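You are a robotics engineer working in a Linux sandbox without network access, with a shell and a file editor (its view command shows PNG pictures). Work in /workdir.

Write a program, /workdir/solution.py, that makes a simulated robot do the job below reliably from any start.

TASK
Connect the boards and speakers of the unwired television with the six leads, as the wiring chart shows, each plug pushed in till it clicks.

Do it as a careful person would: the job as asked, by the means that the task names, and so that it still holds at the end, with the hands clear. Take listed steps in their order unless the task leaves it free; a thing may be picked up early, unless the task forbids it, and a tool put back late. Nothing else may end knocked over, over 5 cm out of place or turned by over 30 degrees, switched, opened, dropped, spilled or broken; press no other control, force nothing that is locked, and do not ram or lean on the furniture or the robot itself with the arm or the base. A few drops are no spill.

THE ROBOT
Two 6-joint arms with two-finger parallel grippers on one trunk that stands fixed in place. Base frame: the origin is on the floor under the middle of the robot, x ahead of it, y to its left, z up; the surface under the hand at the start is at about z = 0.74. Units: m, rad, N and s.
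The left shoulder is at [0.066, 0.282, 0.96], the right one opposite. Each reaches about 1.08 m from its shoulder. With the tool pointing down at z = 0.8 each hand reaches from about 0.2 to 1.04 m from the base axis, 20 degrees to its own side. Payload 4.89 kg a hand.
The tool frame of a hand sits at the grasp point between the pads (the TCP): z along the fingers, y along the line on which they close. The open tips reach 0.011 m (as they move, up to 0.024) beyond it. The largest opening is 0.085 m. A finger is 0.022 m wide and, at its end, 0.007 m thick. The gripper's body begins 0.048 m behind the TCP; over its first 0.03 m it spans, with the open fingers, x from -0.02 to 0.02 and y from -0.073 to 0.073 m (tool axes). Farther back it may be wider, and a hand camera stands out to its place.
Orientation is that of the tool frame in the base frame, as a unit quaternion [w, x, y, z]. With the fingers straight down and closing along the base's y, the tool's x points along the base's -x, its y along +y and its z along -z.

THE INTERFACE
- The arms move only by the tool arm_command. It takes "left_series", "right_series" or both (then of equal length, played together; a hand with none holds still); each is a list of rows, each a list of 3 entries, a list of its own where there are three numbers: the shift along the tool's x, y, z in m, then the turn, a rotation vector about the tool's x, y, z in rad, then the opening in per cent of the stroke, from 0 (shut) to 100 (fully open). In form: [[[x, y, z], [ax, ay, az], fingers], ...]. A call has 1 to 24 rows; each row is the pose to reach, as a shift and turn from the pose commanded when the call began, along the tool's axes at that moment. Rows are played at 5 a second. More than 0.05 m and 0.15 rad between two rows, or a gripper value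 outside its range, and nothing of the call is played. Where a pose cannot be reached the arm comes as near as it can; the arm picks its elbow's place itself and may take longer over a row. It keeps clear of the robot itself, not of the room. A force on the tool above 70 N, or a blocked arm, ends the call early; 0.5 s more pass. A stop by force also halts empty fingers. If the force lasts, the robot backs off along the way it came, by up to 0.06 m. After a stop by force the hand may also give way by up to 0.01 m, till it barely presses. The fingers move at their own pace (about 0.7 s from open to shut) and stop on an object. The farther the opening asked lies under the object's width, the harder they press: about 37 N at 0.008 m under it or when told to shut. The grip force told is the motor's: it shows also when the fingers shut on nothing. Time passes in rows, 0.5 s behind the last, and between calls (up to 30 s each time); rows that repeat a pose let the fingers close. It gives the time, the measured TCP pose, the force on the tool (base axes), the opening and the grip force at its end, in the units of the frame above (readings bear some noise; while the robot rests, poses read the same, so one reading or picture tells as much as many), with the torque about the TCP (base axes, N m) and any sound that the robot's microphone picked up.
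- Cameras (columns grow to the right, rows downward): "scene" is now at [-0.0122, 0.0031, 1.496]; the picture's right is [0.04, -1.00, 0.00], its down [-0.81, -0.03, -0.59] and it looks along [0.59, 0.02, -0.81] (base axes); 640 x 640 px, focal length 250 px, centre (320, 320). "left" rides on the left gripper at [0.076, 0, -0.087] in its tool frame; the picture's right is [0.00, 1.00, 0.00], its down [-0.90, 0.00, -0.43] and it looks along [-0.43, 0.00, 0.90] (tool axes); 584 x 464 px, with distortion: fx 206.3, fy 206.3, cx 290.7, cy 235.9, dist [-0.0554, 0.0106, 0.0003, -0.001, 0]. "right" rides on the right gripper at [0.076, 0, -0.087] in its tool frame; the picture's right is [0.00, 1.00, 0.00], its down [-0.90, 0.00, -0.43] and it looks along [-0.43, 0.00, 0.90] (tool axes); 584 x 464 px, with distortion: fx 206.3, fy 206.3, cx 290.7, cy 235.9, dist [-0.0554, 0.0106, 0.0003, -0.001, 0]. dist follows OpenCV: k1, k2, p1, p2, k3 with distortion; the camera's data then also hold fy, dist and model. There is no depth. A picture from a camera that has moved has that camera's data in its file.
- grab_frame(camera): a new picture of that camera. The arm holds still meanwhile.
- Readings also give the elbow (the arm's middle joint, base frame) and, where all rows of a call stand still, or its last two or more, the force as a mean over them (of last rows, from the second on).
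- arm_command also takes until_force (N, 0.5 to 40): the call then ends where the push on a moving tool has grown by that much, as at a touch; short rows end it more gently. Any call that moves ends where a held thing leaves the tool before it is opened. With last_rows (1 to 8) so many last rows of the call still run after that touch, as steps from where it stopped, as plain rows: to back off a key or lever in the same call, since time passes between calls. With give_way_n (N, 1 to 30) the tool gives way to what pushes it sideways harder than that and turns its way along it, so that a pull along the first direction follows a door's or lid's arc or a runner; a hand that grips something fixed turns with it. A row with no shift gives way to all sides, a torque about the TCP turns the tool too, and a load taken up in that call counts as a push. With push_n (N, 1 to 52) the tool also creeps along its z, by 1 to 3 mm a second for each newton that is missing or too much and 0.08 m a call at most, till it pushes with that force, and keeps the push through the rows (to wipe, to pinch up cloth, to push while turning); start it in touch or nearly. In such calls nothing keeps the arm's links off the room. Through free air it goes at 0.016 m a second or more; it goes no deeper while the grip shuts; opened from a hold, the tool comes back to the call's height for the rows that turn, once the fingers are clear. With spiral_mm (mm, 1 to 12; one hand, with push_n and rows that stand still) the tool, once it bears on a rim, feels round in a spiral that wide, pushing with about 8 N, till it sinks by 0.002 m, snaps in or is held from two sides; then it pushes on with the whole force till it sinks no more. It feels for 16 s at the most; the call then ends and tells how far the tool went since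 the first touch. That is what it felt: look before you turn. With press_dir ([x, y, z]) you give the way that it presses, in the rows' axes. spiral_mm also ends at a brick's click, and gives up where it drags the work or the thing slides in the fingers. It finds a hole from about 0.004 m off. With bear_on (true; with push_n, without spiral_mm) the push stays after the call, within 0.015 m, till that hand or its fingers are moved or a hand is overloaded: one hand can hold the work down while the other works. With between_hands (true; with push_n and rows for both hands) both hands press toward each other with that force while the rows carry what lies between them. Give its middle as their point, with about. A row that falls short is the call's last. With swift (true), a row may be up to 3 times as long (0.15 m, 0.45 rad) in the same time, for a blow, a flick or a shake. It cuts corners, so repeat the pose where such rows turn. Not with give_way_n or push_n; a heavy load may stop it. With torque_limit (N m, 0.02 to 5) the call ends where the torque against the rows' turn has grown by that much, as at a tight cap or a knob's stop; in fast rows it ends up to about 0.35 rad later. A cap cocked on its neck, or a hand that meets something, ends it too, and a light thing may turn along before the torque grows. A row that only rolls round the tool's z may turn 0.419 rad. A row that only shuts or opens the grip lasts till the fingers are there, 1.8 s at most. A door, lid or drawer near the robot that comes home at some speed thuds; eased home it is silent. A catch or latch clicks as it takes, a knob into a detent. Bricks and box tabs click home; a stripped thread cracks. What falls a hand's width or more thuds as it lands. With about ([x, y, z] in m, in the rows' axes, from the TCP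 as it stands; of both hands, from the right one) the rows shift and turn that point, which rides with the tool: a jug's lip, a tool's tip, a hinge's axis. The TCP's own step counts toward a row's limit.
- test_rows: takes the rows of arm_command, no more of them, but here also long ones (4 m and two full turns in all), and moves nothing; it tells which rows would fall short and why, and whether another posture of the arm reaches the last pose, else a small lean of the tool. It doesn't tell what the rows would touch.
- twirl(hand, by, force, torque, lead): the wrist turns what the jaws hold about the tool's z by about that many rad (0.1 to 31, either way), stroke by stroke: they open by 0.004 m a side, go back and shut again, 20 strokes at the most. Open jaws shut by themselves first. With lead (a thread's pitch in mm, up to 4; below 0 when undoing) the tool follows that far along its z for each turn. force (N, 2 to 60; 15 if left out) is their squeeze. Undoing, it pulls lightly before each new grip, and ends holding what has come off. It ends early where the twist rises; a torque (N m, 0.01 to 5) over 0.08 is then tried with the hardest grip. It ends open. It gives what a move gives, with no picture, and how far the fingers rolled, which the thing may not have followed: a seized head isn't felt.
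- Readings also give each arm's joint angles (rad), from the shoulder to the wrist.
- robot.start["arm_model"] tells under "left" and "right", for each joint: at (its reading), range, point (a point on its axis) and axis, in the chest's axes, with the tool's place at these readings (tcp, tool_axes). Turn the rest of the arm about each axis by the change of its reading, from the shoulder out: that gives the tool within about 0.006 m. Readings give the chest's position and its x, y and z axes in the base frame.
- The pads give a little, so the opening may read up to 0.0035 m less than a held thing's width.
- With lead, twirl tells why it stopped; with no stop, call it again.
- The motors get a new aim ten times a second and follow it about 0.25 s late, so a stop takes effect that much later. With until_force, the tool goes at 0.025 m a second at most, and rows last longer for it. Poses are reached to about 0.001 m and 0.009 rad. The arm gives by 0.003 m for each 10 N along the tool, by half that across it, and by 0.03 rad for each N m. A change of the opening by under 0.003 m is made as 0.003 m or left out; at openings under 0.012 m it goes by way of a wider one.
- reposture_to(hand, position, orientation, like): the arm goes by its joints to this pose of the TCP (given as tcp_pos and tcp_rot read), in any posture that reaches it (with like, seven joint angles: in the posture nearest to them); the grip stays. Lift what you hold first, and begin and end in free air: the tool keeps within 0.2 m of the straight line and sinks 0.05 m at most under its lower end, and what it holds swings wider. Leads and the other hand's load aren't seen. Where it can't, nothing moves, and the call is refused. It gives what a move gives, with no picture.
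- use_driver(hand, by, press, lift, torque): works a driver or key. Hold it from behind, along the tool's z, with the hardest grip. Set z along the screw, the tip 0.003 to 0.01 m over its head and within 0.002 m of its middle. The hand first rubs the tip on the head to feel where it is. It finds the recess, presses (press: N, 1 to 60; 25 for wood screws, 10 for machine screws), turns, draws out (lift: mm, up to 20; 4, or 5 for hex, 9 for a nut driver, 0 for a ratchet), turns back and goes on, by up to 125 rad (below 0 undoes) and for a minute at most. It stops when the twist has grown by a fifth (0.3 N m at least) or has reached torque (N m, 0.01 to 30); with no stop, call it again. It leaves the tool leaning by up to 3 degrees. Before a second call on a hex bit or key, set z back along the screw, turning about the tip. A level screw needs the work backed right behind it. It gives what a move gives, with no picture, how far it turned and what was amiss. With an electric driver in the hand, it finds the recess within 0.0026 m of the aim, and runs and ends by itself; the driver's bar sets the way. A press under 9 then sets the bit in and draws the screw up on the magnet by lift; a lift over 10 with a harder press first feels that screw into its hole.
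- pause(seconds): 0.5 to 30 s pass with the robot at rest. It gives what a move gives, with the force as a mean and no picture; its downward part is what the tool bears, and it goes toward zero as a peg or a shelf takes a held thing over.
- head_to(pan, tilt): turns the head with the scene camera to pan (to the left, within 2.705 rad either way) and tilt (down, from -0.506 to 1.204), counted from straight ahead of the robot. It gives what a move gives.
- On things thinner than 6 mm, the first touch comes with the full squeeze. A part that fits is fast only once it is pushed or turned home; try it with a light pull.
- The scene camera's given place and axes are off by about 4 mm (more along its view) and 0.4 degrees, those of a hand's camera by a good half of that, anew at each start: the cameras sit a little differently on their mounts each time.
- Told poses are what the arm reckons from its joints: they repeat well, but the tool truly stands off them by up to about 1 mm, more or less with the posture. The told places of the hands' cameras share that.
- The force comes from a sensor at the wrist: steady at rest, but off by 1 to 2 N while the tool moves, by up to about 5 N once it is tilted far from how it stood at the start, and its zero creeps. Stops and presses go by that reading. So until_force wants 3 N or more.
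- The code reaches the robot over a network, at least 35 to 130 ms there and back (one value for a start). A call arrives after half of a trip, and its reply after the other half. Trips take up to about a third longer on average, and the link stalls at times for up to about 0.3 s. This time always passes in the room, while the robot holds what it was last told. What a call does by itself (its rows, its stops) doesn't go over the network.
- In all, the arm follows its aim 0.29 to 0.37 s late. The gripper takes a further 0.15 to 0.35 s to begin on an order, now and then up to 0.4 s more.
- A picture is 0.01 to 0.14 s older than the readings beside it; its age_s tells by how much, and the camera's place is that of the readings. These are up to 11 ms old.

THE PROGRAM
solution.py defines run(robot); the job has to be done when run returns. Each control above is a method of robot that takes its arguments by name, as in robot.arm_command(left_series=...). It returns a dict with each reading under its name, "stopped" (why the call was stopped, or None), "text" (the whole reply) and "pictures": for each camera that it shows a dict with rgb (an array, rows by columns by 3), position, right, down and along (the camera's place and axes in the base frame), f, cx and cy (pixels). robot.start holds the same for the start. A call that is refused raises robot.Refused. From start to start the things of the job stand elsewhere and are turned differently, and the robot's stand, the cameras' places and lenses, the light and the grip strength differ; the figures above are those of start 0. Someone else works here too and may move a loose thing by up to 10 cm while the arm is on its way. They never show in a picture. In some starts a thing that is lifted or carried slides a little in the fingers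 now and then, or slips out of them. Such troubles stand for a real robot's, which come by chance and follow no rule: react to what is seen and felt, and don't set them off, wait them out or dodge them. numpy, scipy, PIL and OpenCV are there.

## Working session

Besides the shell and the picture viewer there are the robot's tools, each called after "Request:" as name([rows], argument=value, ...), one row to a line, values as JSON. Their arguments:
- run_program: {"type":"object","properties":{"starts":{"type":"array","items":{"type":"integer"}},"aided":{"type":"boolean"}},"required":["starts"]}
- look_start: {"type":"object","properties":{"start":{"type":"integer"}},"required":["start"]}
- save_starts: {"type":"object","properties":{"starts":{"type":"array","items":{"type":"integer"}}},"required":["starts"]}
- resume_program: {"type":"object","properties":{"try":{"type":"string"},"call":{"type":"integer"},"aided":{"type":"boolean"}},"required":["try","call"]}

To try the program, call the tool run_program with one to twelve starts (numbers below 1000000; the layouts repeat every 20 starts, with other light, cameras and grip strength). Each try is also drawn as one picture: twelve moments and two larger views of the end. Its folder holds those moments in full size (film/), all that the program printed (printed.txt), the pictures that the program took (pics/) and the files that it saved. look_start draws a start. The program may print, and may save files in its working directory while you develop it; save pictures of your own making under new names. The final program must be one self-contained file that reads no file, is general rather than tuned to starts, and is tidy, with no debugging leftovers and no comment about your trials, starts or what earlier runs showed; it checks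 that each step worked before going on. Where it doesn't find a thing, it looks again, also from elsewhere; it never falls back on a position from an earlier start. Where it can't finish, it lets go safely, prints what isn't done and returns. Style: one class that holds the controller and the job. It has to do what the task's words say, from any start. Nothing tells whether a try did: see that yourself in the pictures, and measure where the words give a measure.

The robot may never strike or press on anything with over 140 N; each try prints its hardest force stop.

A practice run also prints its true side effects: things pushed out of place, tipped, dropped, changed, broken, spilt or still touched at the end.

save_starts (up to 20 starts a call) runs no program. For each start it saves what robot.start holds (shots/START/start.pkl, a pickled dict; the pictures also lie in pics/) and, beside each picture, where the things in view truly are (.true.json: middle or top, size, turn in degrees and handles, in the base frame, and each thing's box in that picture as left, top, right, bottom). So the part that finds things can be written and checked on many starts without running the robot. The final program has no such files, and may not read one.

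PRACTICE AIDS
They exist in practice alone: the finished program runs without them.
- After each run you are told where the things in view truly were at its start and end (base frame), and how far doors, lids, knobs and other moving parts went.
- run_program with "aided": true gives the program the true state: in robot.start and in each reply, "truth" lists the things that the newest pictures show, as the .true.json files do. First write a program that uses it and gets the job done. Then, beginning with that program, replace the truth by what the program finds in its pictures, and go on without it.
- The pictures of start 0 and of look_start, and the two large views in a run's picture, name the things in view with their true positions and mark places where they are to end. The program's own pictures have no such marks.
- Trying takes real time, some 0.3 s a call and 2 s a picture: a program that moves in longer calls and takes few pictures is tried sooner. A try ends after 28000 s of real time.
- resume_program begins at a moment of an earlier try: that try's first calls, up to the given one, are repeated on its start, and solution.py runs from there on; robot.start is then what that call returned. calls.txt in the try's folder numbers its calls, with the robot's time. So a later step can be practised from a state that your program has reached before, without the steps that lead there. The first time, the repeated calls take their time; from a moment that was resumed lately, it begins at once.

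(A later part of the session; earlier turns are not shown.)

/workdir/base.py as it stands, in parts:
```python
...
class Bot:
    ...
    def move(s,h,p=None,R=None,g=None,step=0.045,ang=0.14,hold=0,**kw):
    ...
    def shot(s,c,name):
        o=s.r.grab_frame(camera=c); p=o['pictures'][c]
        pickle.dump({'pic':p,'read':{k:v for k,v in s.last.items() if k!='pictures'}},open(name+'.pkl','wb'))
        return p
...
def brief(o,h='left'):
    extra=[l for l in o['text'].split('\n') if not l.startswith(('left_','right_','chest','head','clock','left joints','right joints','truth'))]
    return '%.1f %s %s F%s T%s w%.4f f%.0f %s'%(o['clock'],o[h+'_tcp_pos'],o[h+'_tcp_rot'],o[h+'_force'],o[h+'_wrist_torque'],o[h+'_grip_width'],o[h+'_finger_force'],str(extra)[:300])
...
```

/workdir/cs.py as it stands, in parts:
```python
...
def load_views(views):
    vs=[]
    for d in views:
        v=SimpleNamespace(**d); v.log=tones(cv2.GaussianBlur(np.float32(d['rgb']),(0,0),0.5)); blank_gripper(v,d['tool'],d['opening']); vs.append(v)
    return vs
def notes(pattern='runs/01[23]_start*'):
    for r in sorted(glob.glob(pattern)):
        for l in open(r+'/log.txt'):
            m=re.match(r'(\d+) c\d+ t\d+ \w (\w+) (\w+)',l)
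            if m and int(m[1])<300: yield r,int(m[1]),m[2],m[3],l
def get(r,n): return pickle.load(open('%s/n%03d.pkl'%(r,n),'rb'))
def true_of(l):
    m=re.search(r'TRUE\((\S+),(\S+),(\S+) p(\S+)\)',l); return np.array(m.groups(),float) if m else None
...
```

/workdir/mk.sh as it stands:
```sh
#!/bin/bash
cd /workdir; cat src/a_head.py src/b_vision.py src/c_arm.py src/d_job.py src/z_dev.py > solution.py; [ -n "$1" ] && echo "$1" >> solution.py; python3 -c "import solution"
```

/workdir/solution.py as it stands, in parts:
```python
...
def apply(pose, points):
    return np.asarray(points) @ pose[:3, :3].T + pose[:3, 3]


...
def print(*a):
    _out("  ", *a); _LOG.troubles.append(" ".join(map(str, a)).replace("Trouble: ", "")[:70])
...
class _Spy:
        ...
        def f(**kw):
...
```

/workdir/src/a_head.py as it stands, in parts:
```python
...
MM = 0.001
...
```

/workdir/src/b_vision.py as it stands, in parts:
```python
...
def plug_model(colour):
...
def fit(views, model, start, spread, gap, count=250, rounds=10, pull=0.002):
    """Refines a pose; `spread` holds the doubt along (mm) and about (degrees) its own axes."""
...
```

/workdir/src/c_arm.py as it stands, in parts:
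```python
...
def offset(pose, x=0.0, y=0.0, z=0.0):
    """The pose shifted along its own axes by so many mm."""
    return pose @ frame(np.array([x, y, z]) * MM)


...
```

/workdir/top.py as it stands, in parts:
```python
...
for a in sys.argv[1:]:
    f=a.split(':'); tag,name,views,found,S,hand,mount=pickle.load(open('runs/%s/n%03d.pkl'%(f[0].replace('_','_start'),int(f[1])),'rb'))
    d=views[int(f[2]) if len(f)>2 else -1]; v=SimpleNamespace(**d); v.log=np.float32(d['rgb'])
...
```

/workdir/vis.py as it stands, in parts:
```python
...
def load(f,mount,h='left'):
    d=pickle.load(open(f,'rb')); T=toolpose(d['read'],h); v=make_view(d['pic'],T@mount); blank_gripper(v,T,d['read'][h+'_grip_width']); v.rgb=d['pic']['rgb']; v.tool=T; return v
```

```bash
cd /workdir && cp -r src src_015 && cat > exp.py <<'E'
import numpy as np
from scipy.spatial.transform import Rotation as Rot
def Q(q): return Rot.from_quat([q[1],q[2],q[3],q[0]]).as_matrix()
class X:
    def __init__(s,robot,h='left',sign=1):
        s.r=robot; s.h=h; o=robot.start; s.R=Q(o[h+'_tcp_rot']); s.p0=np.array(o[h+'_tcp_pos'])
        x=np.cross(s.R[:,1],[0,0,1.]); x/=np.linalg.norm(x); x*=sign*np.sign(x@s.R[:,0])
        s.S=np.column_stack([x,np.cross([0,0,1.],x),[0,0,1.]]); s.aim=np.zeros(3); s.Ra=s.R.copy(); s.o=o
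        s.f0=np.array(o[h+'_force']); s.t0=np.array(o[h+'_wrist_torque'])
        print('S',s.S[:,0].round(2),'f0',(-s.f0@s.S).round(1),(-s.t0@s.S).round(2))
    def go(s,pts,hold=2,**kw):
        rows=[]
        for p in pts:
            R=Rot.from_rotvec(s.S@np.radians(p[3:])).as_matrix()@s.R if len(p)>3 else s.R
            rows.append([list(s.Ra.T@s.S@(np.array(p[:3])-s.aim)*1e-3),list(Rot.from_matrix(s.Ra.T@R).as_rotvec()),0])
        rows+=[rows[-1]]*hold
        o=s.o=s.r.arm_command(**{s.h+'_series':rows},**kw); s.aim=np.array(pts[-1][:3],float); s.Ra=R
        s.pos=(np.array(o[s.h+'_tcp_pos'])-s.p0)@s.S*1e3; s.f=-(np.array(o[s.h+'_force'])-s.f0)@s.S
        rot=np.degrees(Rot.from_matrix(Q(o[s.h+'_tcp_rot'])@s.R.T).as_rotvec()@s.S)
        snd=[l for l in o['text'].split('\n') if l.startswith('heard')]
        print(np.round(pts[-1],1),'pos',s.pos.round(1),'rot',rot.round(1),'F',s.f.round(1),'T',(-(np.array(o[s.h+'_wrist_torque'])-s.t0)@s.S).round(2),snd,o['stopped'] or '')
        return bool(snd)
E
cat exp.py > solution.py; cat >> solution.py <<'E'
def run(robot):
    e=X(robot)
    for x in range(2,22):
        if e.go([(x,0,0)]): break
E
```

```text
(no output)
```

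Request:
resume_program(try="015_start61", call=365)

```text
start 61: the program ran to its end; ended at 879 s after 20 calls; force stops 0; side effects: leads panel a is still touched; picture: runs/016_start61/film.png
truly, at the start (base frame, m): white lead middle [0.862, -0.246, 0.751]; white lead plug middle [0.768, -0.246, 0.752], turned 0.0 degrees; white lead plug middle [0.957, -0.248, 0.752], turned 178.0 degrees; red lead middle [0.84, 0.37, 0.751]; red lead plug middle [0.723, 0.37, 0.752], turned 0.0 degrees; red lead plug middle [0.957, 0.37, 0.752], turned -180.0 degrees; yellow lead middle [0.84, 0.43, 0.751]; yellow lead plug middle [0.736, 0.43, 0.752], turned 5.0 degrees; yellow lead plug middle [0.944, 0.43, 0.752], turned 175.0 degrees; grey lead middle [0.862, -0.306, 0.751]; grey lead plug middle [0.755, -0.305, 0.752], turned -3.0 degrees; grey lead plug middle [0.968, -0.308, 0.752], turned -179.0 degrees; blue lead middle [0.861, -0.361, 0.75]; blue lead plug middle [0.725, -0.36, 0.752], turned -7.0 degrees; blue lead plug middle [0.998, -0.363, 0.752], turned 179.0 degrees; green lead middle [0.84, 0.49, 0.751]
truly, at the end (base frame, m): white lead middle [0.897, 0.105, 0.773]; white lead plug middle [0.919, 0.015, 0.779], turned 80.0 degrees; white lead plug middle [0.866, 0.193, 0.768], turned -85.0 degrees; red lead middle [0.84, 0.37, 0.751]; red lead plug middle [0.723, 0.37, 0.752], turned -4.0 degrees; red lead plug middle [0.957, 0.37, 0.752], turned -171.0 degrees; yellow lead middle [0.786, 0.18, 0.772]; yellow lead plug middle [0.753, 0.258, 0.778], turned -86.0 degrees; yellow lead plug middle [0.829, 0.198, 0.778], turned -66.0 degrees; grey lead middle [0.799, 0.081, 0.774]; grey lead plug middle [0.712, 0.089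, 0.778], turned 18.0 degrees; grey lead plug middle [0.834, 0.006, 0.778], turned 106.0 degrees; blue lead middle [0.794, 0.13, 0.77]; blue lead plug middle [0.721, 0.205, 0.778], turned 52.0 degrees; blue lead plug middle [0.798, 0.003, 0.778], turned 59.0 degrees; green lead plug middle [0.924, 0.49, 0.752], turned -68.0 degrees
S [ 0.07 -1.   -0.  ] f0 [ 0.2 -1.1  0.1] [0.1  0.07 0.08]
[2 0 0] pos [ 1.9 -0.2  0.1] rot [-0.1  0.  -0.1] F [ 1.1  1.9 -0.5] T [ 0.06 -0.01  0.05] [] 
[3 0 0] pos [ 2.9 -0.7  0. ] rot [-0.2  0.2 -0. ] F [2.3 0.3 0.5] T [ 0.04 -0.09  0.01] [] 
[4 0 0] pos [ 3.3 -0.6  0. ] rot [-0.2  0.2 -0. ] F [2.8 0.5 0.8] T [ 0.   -0.12 -0.01] [] 
[5 0 0] pos [ 3.9 -0.3  0.1] rot [-0.1  0.3 -0.1] F [4.8 1.4 0.4] T [ 0.09 -0.13  0.04] [] 
[6 0 0] pos [ 4.4 -0.3  0.2] rot [-0.2  0.4 -0. ] F [7.2 2.2 0.9] T [ 0.11 -0.26  0.06] [] 
[7 0 0] pos [ 4.5 -0.   0.1] rot [-0.2  0.4 -0. ] F [7.8 2.6 0.9] T [ 0.14 -0.26  0.07] [] 
[8 0 0] pos [ 4.8 -0.   0.1] rot [-0.2  0.6  0. ] F [10.   2.7  1. ] T [ 0.2  -0.24  0.06] [] 
[9 0 0] pos [ 5.3 -0.3  0.2] rot [-0.3  0.7  0. ] F [12.2  3.5  1.1] T [ 0.21 -0.33  0.05] [] 
[10  0  0] pos [ 5.5 -0.3  0.2] rot [-0.4  0.8  0.1] F [14.5  4.7  0.1] T [ 0.19 -0.38  0.04] [] 
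[11  0  0] pos [ 5.7 -0.2  0.2] rot [-0.4  0.8  0.1] F [14.2  3.6 -0.1] T [ 0.23 -0.41  0.03] [] 
[12  0  0] pos [ 5.8 -0.   0.3] rot [-0.5  0.8  0.3] F [16.5  4.5 -1.1] T [ 0.23 -0.39  0.02] [] 
[13  0  0] pos [8.  0.  0.4] rot [-0.4  0.6  0.2] F [13.8  3.5 -0.8] T [ 0.26 -0.32  0.01] [] 
[14  0  0] pos [8.7 0.2 0.4] rot [-0.5  0.7  0.1] F [16.2  5.3 -1.9] T [ 0.29 -0.31  0.07] [] 
[15  0  0] pos [9.  0.2 0.5] rot [-0.5  0.8 -0.1] F [16.5  4.8 -1.8] T [ 0.27 -0.35  0.1 ] [] 
[16  0  0] pos [9.3 0.1 0.8] rot [-0.5  1.   0.1] F [17.7  1.3 -1.4] T [ 0.34 -0.4   0.09] [] 
[17  0  0] pos [12.6  0.4  1. ] rot [-0.4  0.6  0.1] F [12.3 -0.3 -1.2] T [ 0.25 -0.26  0.05] [] 
[18  0  0] pos [12.8  0.4  1. ] rot [-0.4  0.6  0.1] F [13.8  0.1 -0.9] T [ 0.27 -0.23  0.03] [] 
[19  0  0] pos [13.   0.4  1.1] rot [-0.4  0.8  0.1] F [16.1  0.7 -1.2] T [ 0.26 -0.3   0.04] [] 
[20  0  0] pos [13.1  0.3  1.1] rot [-0.4  0.9  0.1] F [17.9  1.1 -1.9] T [ 0.28 -0.4   0.06] [] 
[21  0  0] pos [16.2  0.2  1.3] rot [-0.4  0.6  0.1] F [14.   1.4 -1.9] T [ 0.22 -0.23  0.02] []
```

```bash
cd /workdir && python3 - <<'E'
s=open('exp.py').read()
s=s.replace("def __init__(s,robot,h='left',sign=1):","def __init__(s,robot,h='left',sign=1,r=(24,0,-22.4)):\n        s.lever=np.array(r,float)")
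s=s.replace("""            rows.append([list(s.Ra.T@s.S@(np.array(p[:3])-s.aim)*1e-3)""","""            q=np.array(p[:3])+(s.lever-Rot.from_rotvec(np.radians(p[3:])).apply(s.lever) if len(p)>3 else 0)
            rows.append([list(s.Ra.T@s.S@(q-s.aim)*1e-3)""")
s=s.replace("s.aim=np.array(pts[-1][:3],float)","s.aim=np.array(q,float)")
s=s.replace("""        snd=""","""        s.pos+=Rot.from_rotvec(np.radians(rot)).apply(s.lever)-s.lever; s.t=-(np.array(o[s.h+'_wrist_torque'])-s.t0)@s.S-np.cross(s.lever*1e-3,s.f)
        snd=""")
s=s.replace("(-(np.array(o[s.h+'_wrist_torque'])-s.t0)@s.S).round(2)","s.t.round(2)")
open('exp.py','w').write(s)
E
cat exp.py > solution.py; cat >> solution.py <<'E'
def run(robot):
    e=X(robot)
    for r,z in ((-3,-0.6),(3,-0.6),(0,-0.8)):
        e.go([(-1,0,0,r,0,0),(-1,0,z,r,0,0)])
        for x in (5,8,11):
            if e.go([(x,0,z,r,0,0)]): return
        e.go([(4,0,z,r,0,0),(-1,0,z,r,0,0)])
E
grep -h -E " width " runs/015_start*/log.txt | awk '{printf "%s ", $NF}' | tr ' ' '\n' | sort -n | uniq -c | awk '{printf "%s:%s ", $2,$1}'
```

```text
10.80:8 10.90:32 11.20:36 11.30:6 14.70:2 14.80:10 14.90:1 15.00:3 15.10:11 15.20:3 15.30:5 18.70:6 18.80:8 18.90:4 19.00:4 19.20:7 19.30:8 22.70:10 22.80:8 22.90:4 23.10:6 23.20:6 23.30:3 26.80:2 26.90:13 27.10:4 27.20:13 27.30:13 
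```

Request:
resume_program(try="015_start61", call=365)

```text
start 61: the program ran to its end; ended at 873 s after 15 calls; force stops 0; side effects: leads panel a is still touched; picture: runs/017_start61/film.png
truly, at the start (base frame, m): white lead middle [0.862, -0.246, 0.751]; white lead plug middle [0.768, -0.246, 0.752], turned 0.0 degrees; white lead plug middle [0.957, -0.248, 0.752], turned 178.0 degrees; red lead middle [0.84, 0.37, 0.751]; red lead plug middle [0.723, 0.37, 0.752], turned 0.0 degrees; red lead plug middle [0.957, 0.37, 0.752], turned -180.0 degrees; yellow lead middle [0.84, 0.43, 0.751]; yellow lead plug middle [0.736, 0.43, 0.752], turned 5.0 degrees; yellow lead plug middle [0.944, 0.43, 0.752], turned 175.0 degrees; grey lead middle [0.862, -0.306, 0.751]; grey lead plug middle [0.755, -0.305, 0.752], turned -3.0 degrees; grey lead plug middle [0.968, -0.308, 0.752], turned -179.0 degrees; blue lead middle [0.861, -0.361, 0.75]; blue lead plug middle [0.725, -0.36, 0.752], turned -7.0 degrees; blue lead plug middle [0.998, -0.363, 0.752], turned 179.0 degrees; green lead middle [0.84, 0.49, 0.751]
truly, at the end (base frame, m): white lead middle [0.895, 0.118, 0.771]; white lead plug middle [0.918, 0.031, 0.778], turned 33.0 degrees; yellow lead middle [0.783, 0.189, 0.772]; grey lead middle [0.797, 0.089, 0.774]; grey lead plug middle [0.71, 0.096, 0.778], turned 18.0 degrees; grey lead plug middle [0.833, 0.014, 0.778], turned 106.0 degrees; blue lead middle [0.791, 0.138, 0.77]; blue lead plug middle [0.797, 0.011, 0.778], turned 64.0 degrees; unwired television middle [0.825, 0.085, 0.773], turned -86.0 degrees; wiring board middle [0.84, 0.17, 0.744], turned -90.0 degrees; wiring chart middle [1.122, 0.117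, 0.873], turned -93.0 degrees; lead board middle [0.862, -0.302, 0.744], turned -91.0 degrees
S [ 0.07 -1.   -0.  ] f0 [ 0.2 -1.1  0.1] [0.1  0.07 0.08]
[-1.   0.  -0.6 -3.   0.   0. ] pos [-0.5  0.  -0.5] rot [-3.1 -0.2 -0. ] F [0.3 0.6 0.1] T [-0.08  0.08 -0.06] [] 
[ 5.   0.  -0.6 -3.   0.   0. ] pos [ 3.7 -0.8 -0.1] rot [-3.1  0.1  0.1] F [ 5.   1.3 -1.4] T [0.04 0.08 0.01] [] 
[ 8.   0.  -0.6 -3.   0.   0. ] pos [ 4.5 -0.5 -0.2] rot [-3.3  0.3  0. ] F [ 8.7  0.9 -0.7] T [0.12 0.04 0.04] [] 
[11.   0.  -0.6 -3.   0.   0. ] pos [ 5.7 -0.7 -0.1] rot [-3.3  0.5 -0.1] F [12.3  3.3 -1.1] T [ 0.01  0.08 -0.01] [] 
[-1.   0.  -0.6 -3.   0.   0. ] pos [-0.   0.1  0. ] rot [-3.1 -0.2  0.1] F [-0.9 -0.   0.3] T [ 0.   -0.1   0.02] [] 
[-1.   0.  -0.6  3.   0.   0. ] pos [-0.3 -0.1 -0.5] rot [ 2.9 -0.  -0.1] F [-0.2 -0.1  0.3] T [ 0.03  0.   -0.01] [] 
[ 5.   0.  -0.6  3.   0.   0. ] pos [ 3.6 -0.4  0.1] rot [ 2.6  0.2 -0.1] F [ 5.1  3.  -0.2] T [-0.01  0.1  -0.01] [] 
[ 8.   0.  -0.6  3.   0.   0. ] pos [ 4.  -0.4  0.1] rot [2.6 0.7 0. ] F [10.1  3.7 -0.8] T [ 0.05  0.01 -0.04] [] 
[11.   0.  -0.6  3.   0.   0. ] pos [ 4.5 -0.3  0.1] rot [2.5 0.9 0. ] F [14.7  4.7 -1.3] T [ 0.03 -0.01 -0.08] [] 
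[-1.   0.  -0.6  3.   0.   0. ] pos [ 0.3 -0.3  0.1] rot [ 2.9 -0.  -0.1] F [-0.3 -0.5  0.3] T [ 0.08 -0.04  0.01] [] 
[-1.   0.  -0.8  0.   0.   0. ] pos [-0.4 -0.1 -0.5] rot [ 0.2  0.  -0.1] F [-0.6 -0.1  0.3] T [ 0.01 -0.05 -0.01] [] 
[ 5.   0.  -0.8  0.   0.   0. ] pos [ 3.9 -0.2 -0.2] rot [ 0.   0.2 -0.1] F [4.2 2.6 0. ] T [-0.01 -0.03 -0.02] [] 
[ 8.   0.  -0.8  0.   0.   0. ] pos [ 4.8 -0.2 -0.1] rot [ 0.   0.3 -0.1] F [ 7.7  3.9 -1.7] T [-0.02 -0.05 -0.01] [] 
[11.   0.  -0.8  0.   0.   0. ] pos [ 5.3 -0.4 -0.1] rot [-0.5  0.7  0.2] F [13.1  3.6 -1. ] T [ 0.09  0.01 -0.03] [] 
[-1.   0.  -0.8  0.   0.   0. ] pos [-0.2  0.5 -0.3] rot [-0.1  0.1 -0. ] F [-1.   0.4  0.5] T [-0.05 -0.09 -0.03] []
```

```bash
cd /workdir && cat base.py exp.py > solution.py; cat >> solution.py <<'E'
def run(robot):
    e=X(robot)
    b=Bot(robot); R=b.R['right']
    b.move('right',(0.73,-0.132,0.9),g=0); b.move('right',(0.73,-0.132,0.80),hold=2)
    o=b.move('right',(0.73,-0.132,0.775),step=0.002,until_force=4); print(brief(o,'right'))
    o=robot.arm_command(right_series=[[[0,0,0],[0,0,0],0]]*8,push_n=25,bear_on=True); print(brief(o,'right'))
    b.shot('scene','s')
    r,z=0,0
    for x in (4,6,8,10,12,13,14,15,16,17,18,19,20,21,22,23,24):
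        if e.go([(x,0,z,r,0,0)]): break
    print(brief(e.o,'right'))
E
```

```text
(no output)
```

Request:
resume_program(try="015_start61", call=365)

```text
start 61: the program ran to its end; ended at 885 s after 21 calls; force stops 0; side effects: leads set is still touched; leads panel a is still touched; picture: runs/018_start61/film.png
truly, at the start (base frame, m): white lead middle [0.862, -0.246, 0.751]; white lead plug middle [0.768, -0.246, 0.752], turned 0.0 degrees; white lead plug middle [0.957, -0.248, 0.752], turned 178.0 degrees; red lead middle [0.84, 0.37, 0.751]; red lead plug middle [0.723, 0.37, 0.752], turned 0.0 degrees; red lead plug middle [0.957, 0.37, 0.752], turned -180.0 degrees; yellow lead middle [0.84, 0.43, 0.751]; yellow lead plug middle [0.736, 0.43, 0.752], turned 5.0 degrees; yellow lead plug middle [0.944, 0.43, 0.752], turned 175.0 degrees; grey lead middle [0.862, -0.306, 0.751]; grey lead plug middle [0.755, -0.305, 0.752], turned -3.0 degrees; grey lead plug middle [0.968, -0.308, 0.752], turned -179.0 degrees; blue lead middle [0.861, -0.361, 0.75]; blue lead plug middle [0.725, -0.36, 0.752], turned -7.0 degrees; blue lead plug middle [0.998, -0.363, 0.752], turned 179.0 degrees; green lead middle [0.84, 0.49, 0.751]
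truly, at the end (base frame, m): white lead middle [0.899, 0.11, 0.776]; white lead plug middle [0.919, 0.019, 0.779], turned 91.0 degrees; yellow lead middle [0.784, 0.187, 0.772]; grey lead middle [0.798, 0.088, 0.774]; grey lead plug middle [0.711, 0.095, 0.778], turned 20.0 degrees; grey lead plug middle [0.834, 0.013, 0.778], turned 107.0 degrees; blue lead middle [0.792, 0.137, 0.77]; blue lead plug middle [0.797, 0.01, 0.778], turned 72.0 degrees; unwired television middle [0.826, 0.084, 0.773], turned -86.0 degrees; wiring board middle [0.84, 0.169, 0.744], turned -90.0 degrees; wiring chart middle [1.122, 0.117, 0.873], turned -93.0 degrees; lead board middle [0.862, -0.302, 0.744], turned -91.0 degrees
S [ 0.07 -1.   -0.  ] f0 [ 0.2 -1.1  0.1] [0.1  0.07 0.08]
STOPPED stopped in row 9 (right hand): the force on the tool changed by as much as was asked; the commanded pose now lies on the row's line, as far along as the tool got
861.3 [0.7299, -0.1317, 0.7876] [0.002, -0.003, 1.0, 0.0] F[0.0, 0.4, 1.9] T[-0.08, 0.02, 0.0] w0.0000 f32 ["stopped in row 9 (right hand): the force on the tool changed by as much as was asked; the commanded pose now lies on the row's line, as far along as the tool got"]
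863.6 [0.73, -0.1316, 0.7873] [0.001, -0.003, 1.0, 0.0] F[-6.5, -2.1, 26.0] T[-0.11, 0.28, 0.01] w0.0000 f32 []
[4 0 0 0 0 0] pos [ 3.1 -0.4  0.1] rot [-0.   0.2  0.1] F [ 3.  -1.5  0.2] T [ 0.06 -0.01 -0.  ] [] 
[6 0 0 0 0 0] pos [ 3.8 -0.6 -0. ] rot [0.  0.3 0.1] F [ 5.1 -0.8  1.8] T [ 0.01 -0.01 -0.01] [] 
[8 0 0 0 0 0] pos [ 4.4 -0.4  0.1] rot [-0.1  0.6  0.1] F [9.  0.6 1.5] T [ 0.05  0.01 -0.  ] [] 
[10  0  0  0  0  0] pos [ 4.5 -0.3  0.1] rot [-0.3  0.8  0.3] F [13.   2.   0.7] T [ 0.08 -0.04 -0.07] [] 
[12  0  0  0  0  0] pos [ 4.7 -0.3  0.1] rot [-0.3  0.8  0.3] F [15.   2.4  0.1] T [ 0.1  -0.08 -0.09] [] 
[13  0  0  0  0  0] pos [ 4.9 -0.3  0.2] rot [-0.4  0.9  0.3] F [17.2  2.8  0.1] T [ 0.15 -0.04 -0.1 ] [] 
[14  0  0  0  0  0] pos [ 5.  -0.3  0.1] rot [-0.5  1.2  0.3] F [19.6  3.8  0.2] T [ 0.17 -0.05 -0.12] [] 
[15  0  0  0  0  0] pos [ 5.3 -0.2  0.2] rot [-0.4  1.3  0.5] F [21.2  1.7  0.2] T [ 0.2  -0.05 -0.12] [] 
[16  0  0  0  0  0] pos [ 6.5 -0.1  0.9] rot [-0.4  1.3  0.3] F [21.5  1.9 -0.7] T [ 0.16 -0.03 -0.06] [] 
[17  0  0  0  0  0] pos [ 6.7 -0.   0.9] rot [-0.4  1.3  0.3] F [21.1  1.3 -1.6] T [ 0.2  -0.07 -0.03] [] 
[18  0  0  0  0  0] pos [6.9 0.  0.8] rot [-0.5  1.3  0.3] F [23.3  2.2 -1.5] T [ 0.17 -0.   -0.08] [] 
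[19  0  0  0  0  0] pos [7.3 0.1 0.9] rot [-0.5  1.5  0.3] F [25.   2.7 -1.3] T [ 0.16 -0.04 -0.09] [] 
[20  0  0  0  0  0] pos [7.9 0.  0.8] rot [-0.5  1.5  0.3] F [25.4  2.5 -1.3] T [ 0.24 -0.02 -0.07] [] 
[21  0  0  0  0  0] pos [8.3 0.1 0.8] rot [-0.6  1.6  0.3] F [27.3  3.4 -2.3] T [ 0.18 -0.04 -0.09] [] 
[22  0  0  0  0  0] pos [9.2 0.2 0.8] rot [-0.6  1.7  0.3] F [29.3  4.2 -2.6] T [ 0.2  -0.04 -0.1 ] [] 
[23  0  0  0  0  0] pos [12.6  0.2  1. ] rot [-0.4  1.2  0.1] F [24.4  4.2 -2. ] T [0.09 0.01 0.02] ['heard: snap'] 
884.9 [0.7306, -0.1331, 0.7872] [0.002, -0.002, 1.0, -0.002] F[-2.8, -4.9, 25.2] T[-0.21, 0.3, 0.0] w0.0000 f32 ['heard: snap']
```

```bash
cd /workdir && cat base.py exp.py > solution.py; cat >> solution.py <<'E'
def run(robot):
    e=X(robot)
    b=Bot(robot); R=b.R['right']
    b.move('right',(0.73,-0.132,0.9),g=0); b.move('right',(0.73,-0.132,0.80),hold=2)
    o=b.move('right',(0.73,-0.132,0.775),step=0.002,until_force=4)
    o=robot.arm_command(right_series=[[[0,0,0],[0,0,0],0]]*8,push_n=25,bear_on=True)
    p=np.array([0,0,-0.5,-3,0,0.])
    for x in (0,4,6,8,9,10,11,12,13,14,15,16,17,18,19,20,21,22,23,24):
        p[0]=x
        if e.go([tuple(p)]): break
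        if x>3:
            p[1:3]-=0.15*e.f[1:]; p[3:]-=np.clip(8*e.t,-1,1)
E
```

```text
(no output)
```

Request:
resume_program(try="015_start61", call=365)

```text
start 61: the program ran to its end; ended at 883 s after 18 calls; force stops 0; side effects: leads set is still touched; leads panel a is still touched; picture: runs/019_start61/film.png
truly, at the start (base frame, m): white lead middle [0.862, -0.246, 0.751]; white lead plug middle [0.768, -0.246, 0.752], turned 0.0 degrees; white lead plug middle [0.957, -0.248, 0.752], turned 178.0 degrees; red lead middle [0.84, 0.37, 0.751]; red lead plug middle [0.723, 0.37, 0.752], turned 0.0 degrees; red lead plug middle [0.957, 0.37, 0.752], turned -180.0 degrees; yellow lead middle [0.84, 0.43, 0.751]; yellow lead plug middle [0.736, 0.43, 0.752], turned 5.0 degrees; yellow lead plug middle [0.944, 0.43, 0.752], turned 175.0 degrees; grey lead middle [0.862, -0.306, 0.751]; grey lead plug middle [0.755, -0.305, 0.752], turned -3.0 degrees; grey lead plug middle [0.968, -0.308, 0.752], turned -179.0 degrees; blue lead middle [0.861, -0.361, 0.75]; blue lead plug middle [0.725, -0.36, 0.752], turned -7.0 degrees; blue lead plug middle [0.998, -0.363, 0.752], turned 179.0 degrees; green lead middle [0.84, 0.49, 0.751]
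truly, at the end (base frame, m): white lead middle [0.897, 0.112, 0.771]; white lead plug middle [0.918, 0.021, 0.778], turned -161.0 degrees; yellow lead middle [0.783, 0.189, 0.772]; grey lead middle [0.797, 0.089, 0.774]; grey lead plug middle [0.71, 0.096, 0.778], turned 20.0 degrees; grey lead plug middle [0.834, 0.014, 0.778], turned 107.0 degrees; blue lead middle [0.791, 0.138, 0.77]; blue lead plug middle [0.797, 0.012, 0.778], turned 65.0 degrees; unwired television middle [0.825, 0.085, 0.773], turned -86.0 degrees; wiring board middle [0.84, 0.17, 0.744], turned -90.0 degrees; wiring chart middle [1.122, 0.117, 0.873], turned -93.0 degrees; lead board middle [0.862, -0.302, 0.744], turned -91.0 degrees
S [ 0.07 -1.   -0.  ] f0 [ 0.2 -1.1  0.1] [0.1  0.07 0.08]
STOPPED stopped in row 9 (right hand): the force on the tool changed by as much as was asked; the commanded pose now lies on the row's line, as far along as the tool got
[ 0.   0.  -0.5 -3.   0.   0. ] pos [ 0.6 -0.5 -0.9] rot [-3.2 -0.1 -0. ] F [-0.3 -0.4 -0.3] T [ 0.07 -0.08  0.02] [] 
[ 4.   0.  -0.5 -3.   0.   0. ] pos [ 3.3 -0.5 -0.1] rot [-3.1 -0.  -0.1] F [ 3.8  0.7 -0.4] T [ 0.11 -0.    0.05] [] 
[ 6.  -0.1 -0.4 -3.9  0.  -0.4] pos [ 3.6 -0.5 -0.1] rot [-3.4  0.4 -0.4] F [ 5.4 -0.7  0.4] T [0.05 0.06 0.01] [] 
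[ 8.  -0.  -0.5 -4.3 -0.4 -0.5] pos [ 3.8 -0.5 -0.1] rot [-3.7  0.1 -0.2] F [ 6.  -2.7  0.3] T [0.08 0.   0.03] [] 
[ 9.   0.4 -0.5 -4.9 -0.4 -0.7] pos [ 3.9 -0.6 -0.1] rot [-3.8 -0.3 -0.2] F [ 5.8 -5.8  1. ] T [0.11 0.03 0.01] [] 
[10.   1.3 -0.7 -5.8 -0.7 -0.8] pos [ 3.9 -0.6 -0.1] rot [-3.8 -0.3 -0.2] F [ 5.8 -5.8  0.9] T [0.11 0.04 0.01] [] 
[11.   2.2 -0.8 -6.7 -1.  -0.8] pos [ 4.  -0.6 -0.1] rot [-4.  -0.8 -0.2] F [ 5.1 -7.9 -0.3] T [ 0.08  0.06 -0.  ] [] 
[12.   3.3 -0.8 -7.4 -1.6 -0.8] pos [ 3.8 -0.4 -0.2] rot [-4.5 -1.3  0.4] F [ 5.8 -8.6  1.1] T [ 0.02  0.1  -0.04] [] 
[13.   4.6 -1.  -7.5 -2.3 -0.5] pos [ 4.  -0.4 -0.2] rot [-4.7 -2.1  0.6] F [ 7.4 -5.8  0.1] T [ 0.05  0.12 -0.03] [] 
[14.   5.5 -1.  -7.9 -3.3 -0.2] pos [ 4.4 -0.4 -0.2] rot [-5.3 -3.   0.5] F [11.3  1.1 -1.8] T [-0.15 -0.06 -0.08] [] 
[15.   5.3 -0.7 -6.9 -2.8  0.4] pos [ 4.5 -0.3 -0.2] rot [-4.9 -2.1  0.7] F [14.7  3.2 -1.6] T [-0.03 -0.03 -0.07] [] 
[16.   4.9 -0.5 -6.7 -2.6  0.9] pos [ 4.9 -0.1 -0.3] rot [-4.7 -1.7  1.2] F [17.7  2.3 -0.9] T [-0.13  0.01  0.04] [] 
[17.   4.5 -0.3 -5.7 -2.7  0.6] pos [ 5.4 -0.1 -0.3] rot [-3.6 -1.8  1.3] F [17.3  0.1 -0.6] T [-0.03 -0.06 -0.08] [] 
[18.   4.5 -0.2 -5.4 -2.2  1.2] pos [ 9.5 -0.1 -0.2] rot [-3.3 -1.7  2. ] F [10.6 -2.3 -0.1] T [0.05 0.03 0.01] ['heard: snap']
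```

```bash
cd /workdir && cat base.py exp.py > solution.py; cat >> solution.py <<'E'
def run(robot):
    e=X(robot)
    e.go([(4,0,0,0,0,0),(8,0,0,0,0,0),(12,0,0,0,0,0)])
    for x in (12,13,14):
        for ax,a in ((5,2),(3,3),(4,3)):
            pts=[]
            for k in (1,1,-1,-1,0):
                p=[x,0,0,0,0,0]; p[ax]=k*a; pts.append(tuple(p))
            if e.go(pts): return
E
```

```text
(no output)
```

Request:
resume_program(try="015_start61", call=365)

```text
start 61: the program ran to its end; ended at 864 s after 6 calls; force stops 0; side effects: leads panel a is still touched; picture: runs/020_start61/film.png
truly, at the start (base frame, m): white lead middle [0.862, -0.246, 0.751]; white lead plug middle [0.768, -0.246, 0.752], turned 0.0 degrees; white lead plug middle [0.957, -0.248, 0.752], turned 178.0 degrees; red lead middle [0.84, 0.37, 0.751]; red lead plug middle [0.723, 0.37, 0.752], turned 0.0 degrees; red lead plug middle [0.957, 0.37, 0.752], turned -180.0 degrees; yellow lead middle [0.84, 0.43, 0.751]; yellow lead plug middle [0.736, 0.43, 0.752], turned 5.0 degrees; yellow lead plug middle [0.944, 0.43, 0.752], turned 175.0 degrees; grey lead middle [0.862, -0.306, 0.751]; grey lead plug middle [0.755, -0.305, 0.752], turned -3.0 degrees; grey lead plug middle [0.968, -0.308, 0.752], turned -179.0 degrees; blue lead middle [0.861, -0.361, 0.75]; blue lead plug middle [0.725, -0.36, 0.752], turned -7.0 degrees; blue lead plug middle [0.998, -0.363, 0.752], turned 179.0 degrees; green lead middle [0.84, 0.49, 0.751]
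truly, at the end (base frame, m): white lead middle [0.9, 0.111, 0.772]; white lead plug middle [0.919, 0.02, 0.778], turned 64.0 degrees; yellow lead middle [0.784, 0.187, 0.772]; grey lead middle [0.798, 0.088, 0.774]; grey lead plug middle [0.711, 0.095, 0.778], turned 16.0 degrees; grey lead plug middle [0.834, 0.013, 0.778], turned 106.0 degrees; blue lead middle [0.792, 0.137, 0.77]; blue lead plug middle [0.797, 0.01, 0.778], turned 66.0 degrees; unwired television middle [0.826, 0.084, 0.773], turned -86.0 degrees; wiring board middle [0.84, 0.17, 0.744], turned -90.0 degrees; wiring chart middle [1.122, 0.117, 0.873], turned -93.0 degrees; lead board middle [0.862, -0.302, 0.744], turned -91.0 degrees
S [ 0.07 -1.   -0.  ] f0 [ 0.2 -1.1  0.1] [0.1  0.07 0.08]
[12  0  0  0  0  0] pos [ 4.8 -0.3  0.1] rot [-0.5  0.8  0.1] F [16.3  5.5 -1.7] T [-0.01  0.01 -0.14] [] 
[12  0  0  0  0  0] pos [ 6.  -0.5  0.2] rot [-0.4  0.6  0.1] F [12.2  0.5 -1. ] T [ 0.16 -0.01  0.1 ] [] 
[12  0  0  0  0  0] pos [8.9 0.8 0.2] rot [-0.2  0.2  0.2] F [ 6.1 -2.2 -0.3] T [0.18 0.07 0.  ] [] 
[12  0  0  0  0  0] pos [9.5 0.4 0.4] rot [-0.3  0.1  0.4] F [ 5.6 -1.  -0.5] T [ 0.09  0.07 -0.05] [] 
[13  0  0  0  0  0] pos [9.7 0.4 0.3] rot [-0.3  0.3  0.1] F [ 5.4  0.  -0.3] T [ 0.03 -0.06 -0.02] [] 
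[13  0  0  0  0  0] pos [11.   0.3 -0.1] rot [-0.3  0.3  0.2] F [ 4.9  1.3 -0.3] T [-0.04  0.05 -0.05] ['heard: snap']
```

```bash
cd /workdir && cat cs.py | head -40; python3 brief.py 015_48 | grep -B1 -A1 Trouble | cut -c1-200
```

```text
# candidate views with the true loose plugs (from the next accepted plug note)
from vis import *
import re
def load_views(views):
    vs=[]
    for d in views:
        v=SimpleNamespace(**d); v.log=tones(cv2.GaussianBlur(np.float32(d['rgb']),(0,0),0.5)); blank_gripper(v,d['tool'],d['opening']); vs.append(v)
    return vs
def notes(pattern='runs/01[23]_start*'):
    for r in sorted(glob.glob(pattern)):
        for l in open(r+'/log.txt'):
            m=re.match(r'(\d+) c\d+ t\d+ \w (\w+) (\w+)',l)
            if m and int(m[1])<300: yield r,int(m[1]),m[2],m[3],l
def get(r,n): return pickle.load(open('%s/n%03d.pkl'%(r,n),'rb'))
def true_of(l):
    m=re.search(r'TRUE\((\S+),(\S+),(\S+) p(\S+)\)',l); return np.array(m.groups(),float) if m else None
if __name__=='__main__':
    N=list(notes()); import collections; C=collections.defaultdict(list)
    for (r,n,tag,c,l),prev in zip(N[1:],N):
        if tag=='plug' and prev[2]!='before':
            t=true_of(l); s=float(re.search(r'\(\((\S+)',l)[1]); C[c,t is not None and np.abs(t[:2]).max()<4].append(s)
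    for k in sorted(C): v=np.sort(C[k]); print(k,len(v),v[:6] if k[1] else v[-8:])
93 c233 R white [0.53] L+0 {0.42 50,116,26,109,2,0 T-0,0,3 p1} tch2.0 w27 held0.10(8.7 T-8,2,0 p-3)
  Trouble: the white plug has slid in the fingers
102 c258 L white [0.41] L+0 {0.40 53,109,27,88,5,0 T-0,-0,2 p6} tch1.7 w27 held0.13(0.3 T-1,0,0 p0) board0.40(-0.5,0.6) roof7.1/0 0:12!
```

```bash
cd /workdir && ./mk.sh && cat vis.py | head -20; cat > t24.py <<'E'
from cs import *
import sys
from multiprocessing import Pool
def one(a):
    r,n,tag,c,l=a
    tg,name,views,found,st,hand,mount=get(r,n)
    vs=load_views([dict(views[0],pose=views[0]['tool']@mount)]); vs[0].pose=mount
    m=re.search(r'\) <(\S+) (\S+) ',l); nominal=offset(found[0][1],-float(m[1]),-float(m[2]))
    out=[]
    for x in (-4,0,4,8):
        s,p=fit(vs,plug_model(c),offset(nominal,x),(1.5,.5,0,0,0,0),2.2*MM,rounds=6); out.append((s,(np.linalg.inv(nominal)@p)[0,3]/MM))
    t=true_of(l)
    return r[5:]+':%d'%n,c,np.sign(nominal[0,0]),None if t is None else t[0]+float(m[1]),out
if __name__=='__main__':
    N=[a for a in notes('runs/015_start*') if a[2]=='held']
    R=Pool(2).map(one,N); pickle.dump(R,open('t24.pkl','wb'))
    for name,c,side,t,out in R:
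        near=max(o for o in out if -3.5<o[1]<5) if any(-3.5<o[1]<5 for o in out) else None
        far=max((o for o in out if not -3.5<o[1]<5),default=None)
        if near is None or far and far[0]>near[0]-0.04: print(name,c,side,t,near and np.round(near,3),far and np.round(far,3))
    print(len(R))
E
OMP_NUM_THREADS=1 python3 t24.py
```

```text
import pickle,json,time,glob,sys
exec(open('/workdir/src/a_head.py').read()+open('/workdir/src/b_vision.py').read()+open('/workdir/src/c_arm.py').read())
def toolpose(r,h):
    q=r[h+'_tcp_rot']; T=np.eye(4); T[:3,:3]=Rotation.from_quat([q[1],q[2],q[3],q[0]]).as_matrix(); T[:3,3]=r[h+'_tcp_pos']; return T
def draw(im,view,model,pose,sc,org=(0,0),col=(255,0,255)):
    for b in model:
        s=np.reshape(b[1:],(3,2))*MM
        C=np.array([[s[0,i],s[1,j],s[2,k]] for i in(0,1) for j in(0,1) for k in(0,1)])
        u=(np.column_stack(pixels(view,apply(np.linalg.inv(view.pose)@pose,C)))-org+0.5)*sc
        for a,c in [(1,3),(3,7),(7,5),(5,1)]:
            cv2.line(im,tuple(np.int32(u[a]*16)),tuple(np.int32(u[c]*16)),col,1,cv2.LINE_AA,4)
def crop(rgb,view,model,pose,half=30,sc=4):
    u=np.int32(np.ravel(pixels(view,apply(np.linalg.inv(view.pose)@pose,[[0,0,0]]))))-half
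    o=cv2.warpAffine(rgb,np.float32([[sc,0,-(u[0]-0.5)*sc-0.5],[0,sc,-(u[1]-0.5)*sc-0.5]]),(2*half*sc,)*2,flags=cv2.INTER_CUBIC)
    draw(o,view,model,pose,sc,u); return o
def tile(ims,cols,f='/workdir/v/a.png'):
    ims=list(ims)
    while len(ims)%cols: ims.append(np.zeros_like(ims[0]))
    cv2.imwrite(f,np.vstack([np.hstack(ims[i:i+cols]) for i in range(0,len(ims),cols)])[:,:,::-1])
def told(p):
015_start48:101 white 1.0 0.6999999999999993 [0.055 1.162] [0.106 8.537]
015_start79:125 white -1.0 0.1 [0.156 0.188] [ 0.118 12.022]
90
```

```bash
cd /workdir && cat nv.py | head -30; python3 nv.py 2 6 015_48:101 015_79:125
```

```text
# nv.py cols scale run:n[:i] ... : the views stored with notes
import sys,pickle,cv2,numpy as np,glob
cols=int(sys.argv[1]); sc=float(sys.argv[2]); ims=[]
for a in sys.argv[3:]:
    f=a.split(':'); d=glob.glob('runs/%s*'%f[0])[0] if '_' not in f[0] else 'runs/'+f[0].replace('_','_start')
    t=pickle.load(open('%s/n%03d.pkl'%(d,int(f[1])),'rb')); im=t[2][int(f[2]) if len(f)>2 else -1]['rgb'][:380,:,::-1]
    im=cv2.resize(np.ascontiguousarray(im),None,fx=sc,fy=sc,interpolation=cv2.INTER_CUBIC); cv2.putText(im,a+' '+t[0],(5,15),0,0.5,(0,255,255),1); ims.append(im)
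while len(ims)%cols: ims.append(ims[0]*0)
cv2.imwrite('v/a.png',np.vstack([np.hstack(ims[i:i+cols]) for i in range(0,len(ims),cols)]))
```

View /workdir/v/a.png

```text
read_image /workdir/v/a.png failed: ret.returncode=1, ret.stderr=b'convert: the picture is 7008x2280 pixels; each side may be at most 4096\n'
```

```bash
cd /workdir && cat > hv.py <<'E'
# hv.py run_start:note ... : crops round the held plug
import sys,pickle,cv2,numpy as np
ims=[]
for a in sys.argv[1:]:
    f=a.split(':'); t=pickle.load(open('runs/%s/n%03d.pkl'%(f[0].replace('_','_start'),int(f[1])),'rb')); im=t[2][-1]['rgb'][205:325,230:350,::-1]
    im=cv2.resize(np.ascontiguousarray(im),None,fx=4,fy=4,interpolation=cv2.INTER_CUBIC); cv2.putText(im,a,(5,15),0,0.5,(0,255,255),1); ims.append(im)
cv2.imwrite('v/a.png',np.hstack(ims))
E
python3 hv.py 015_48:101 015_79:125
```

```text
(no output)
```

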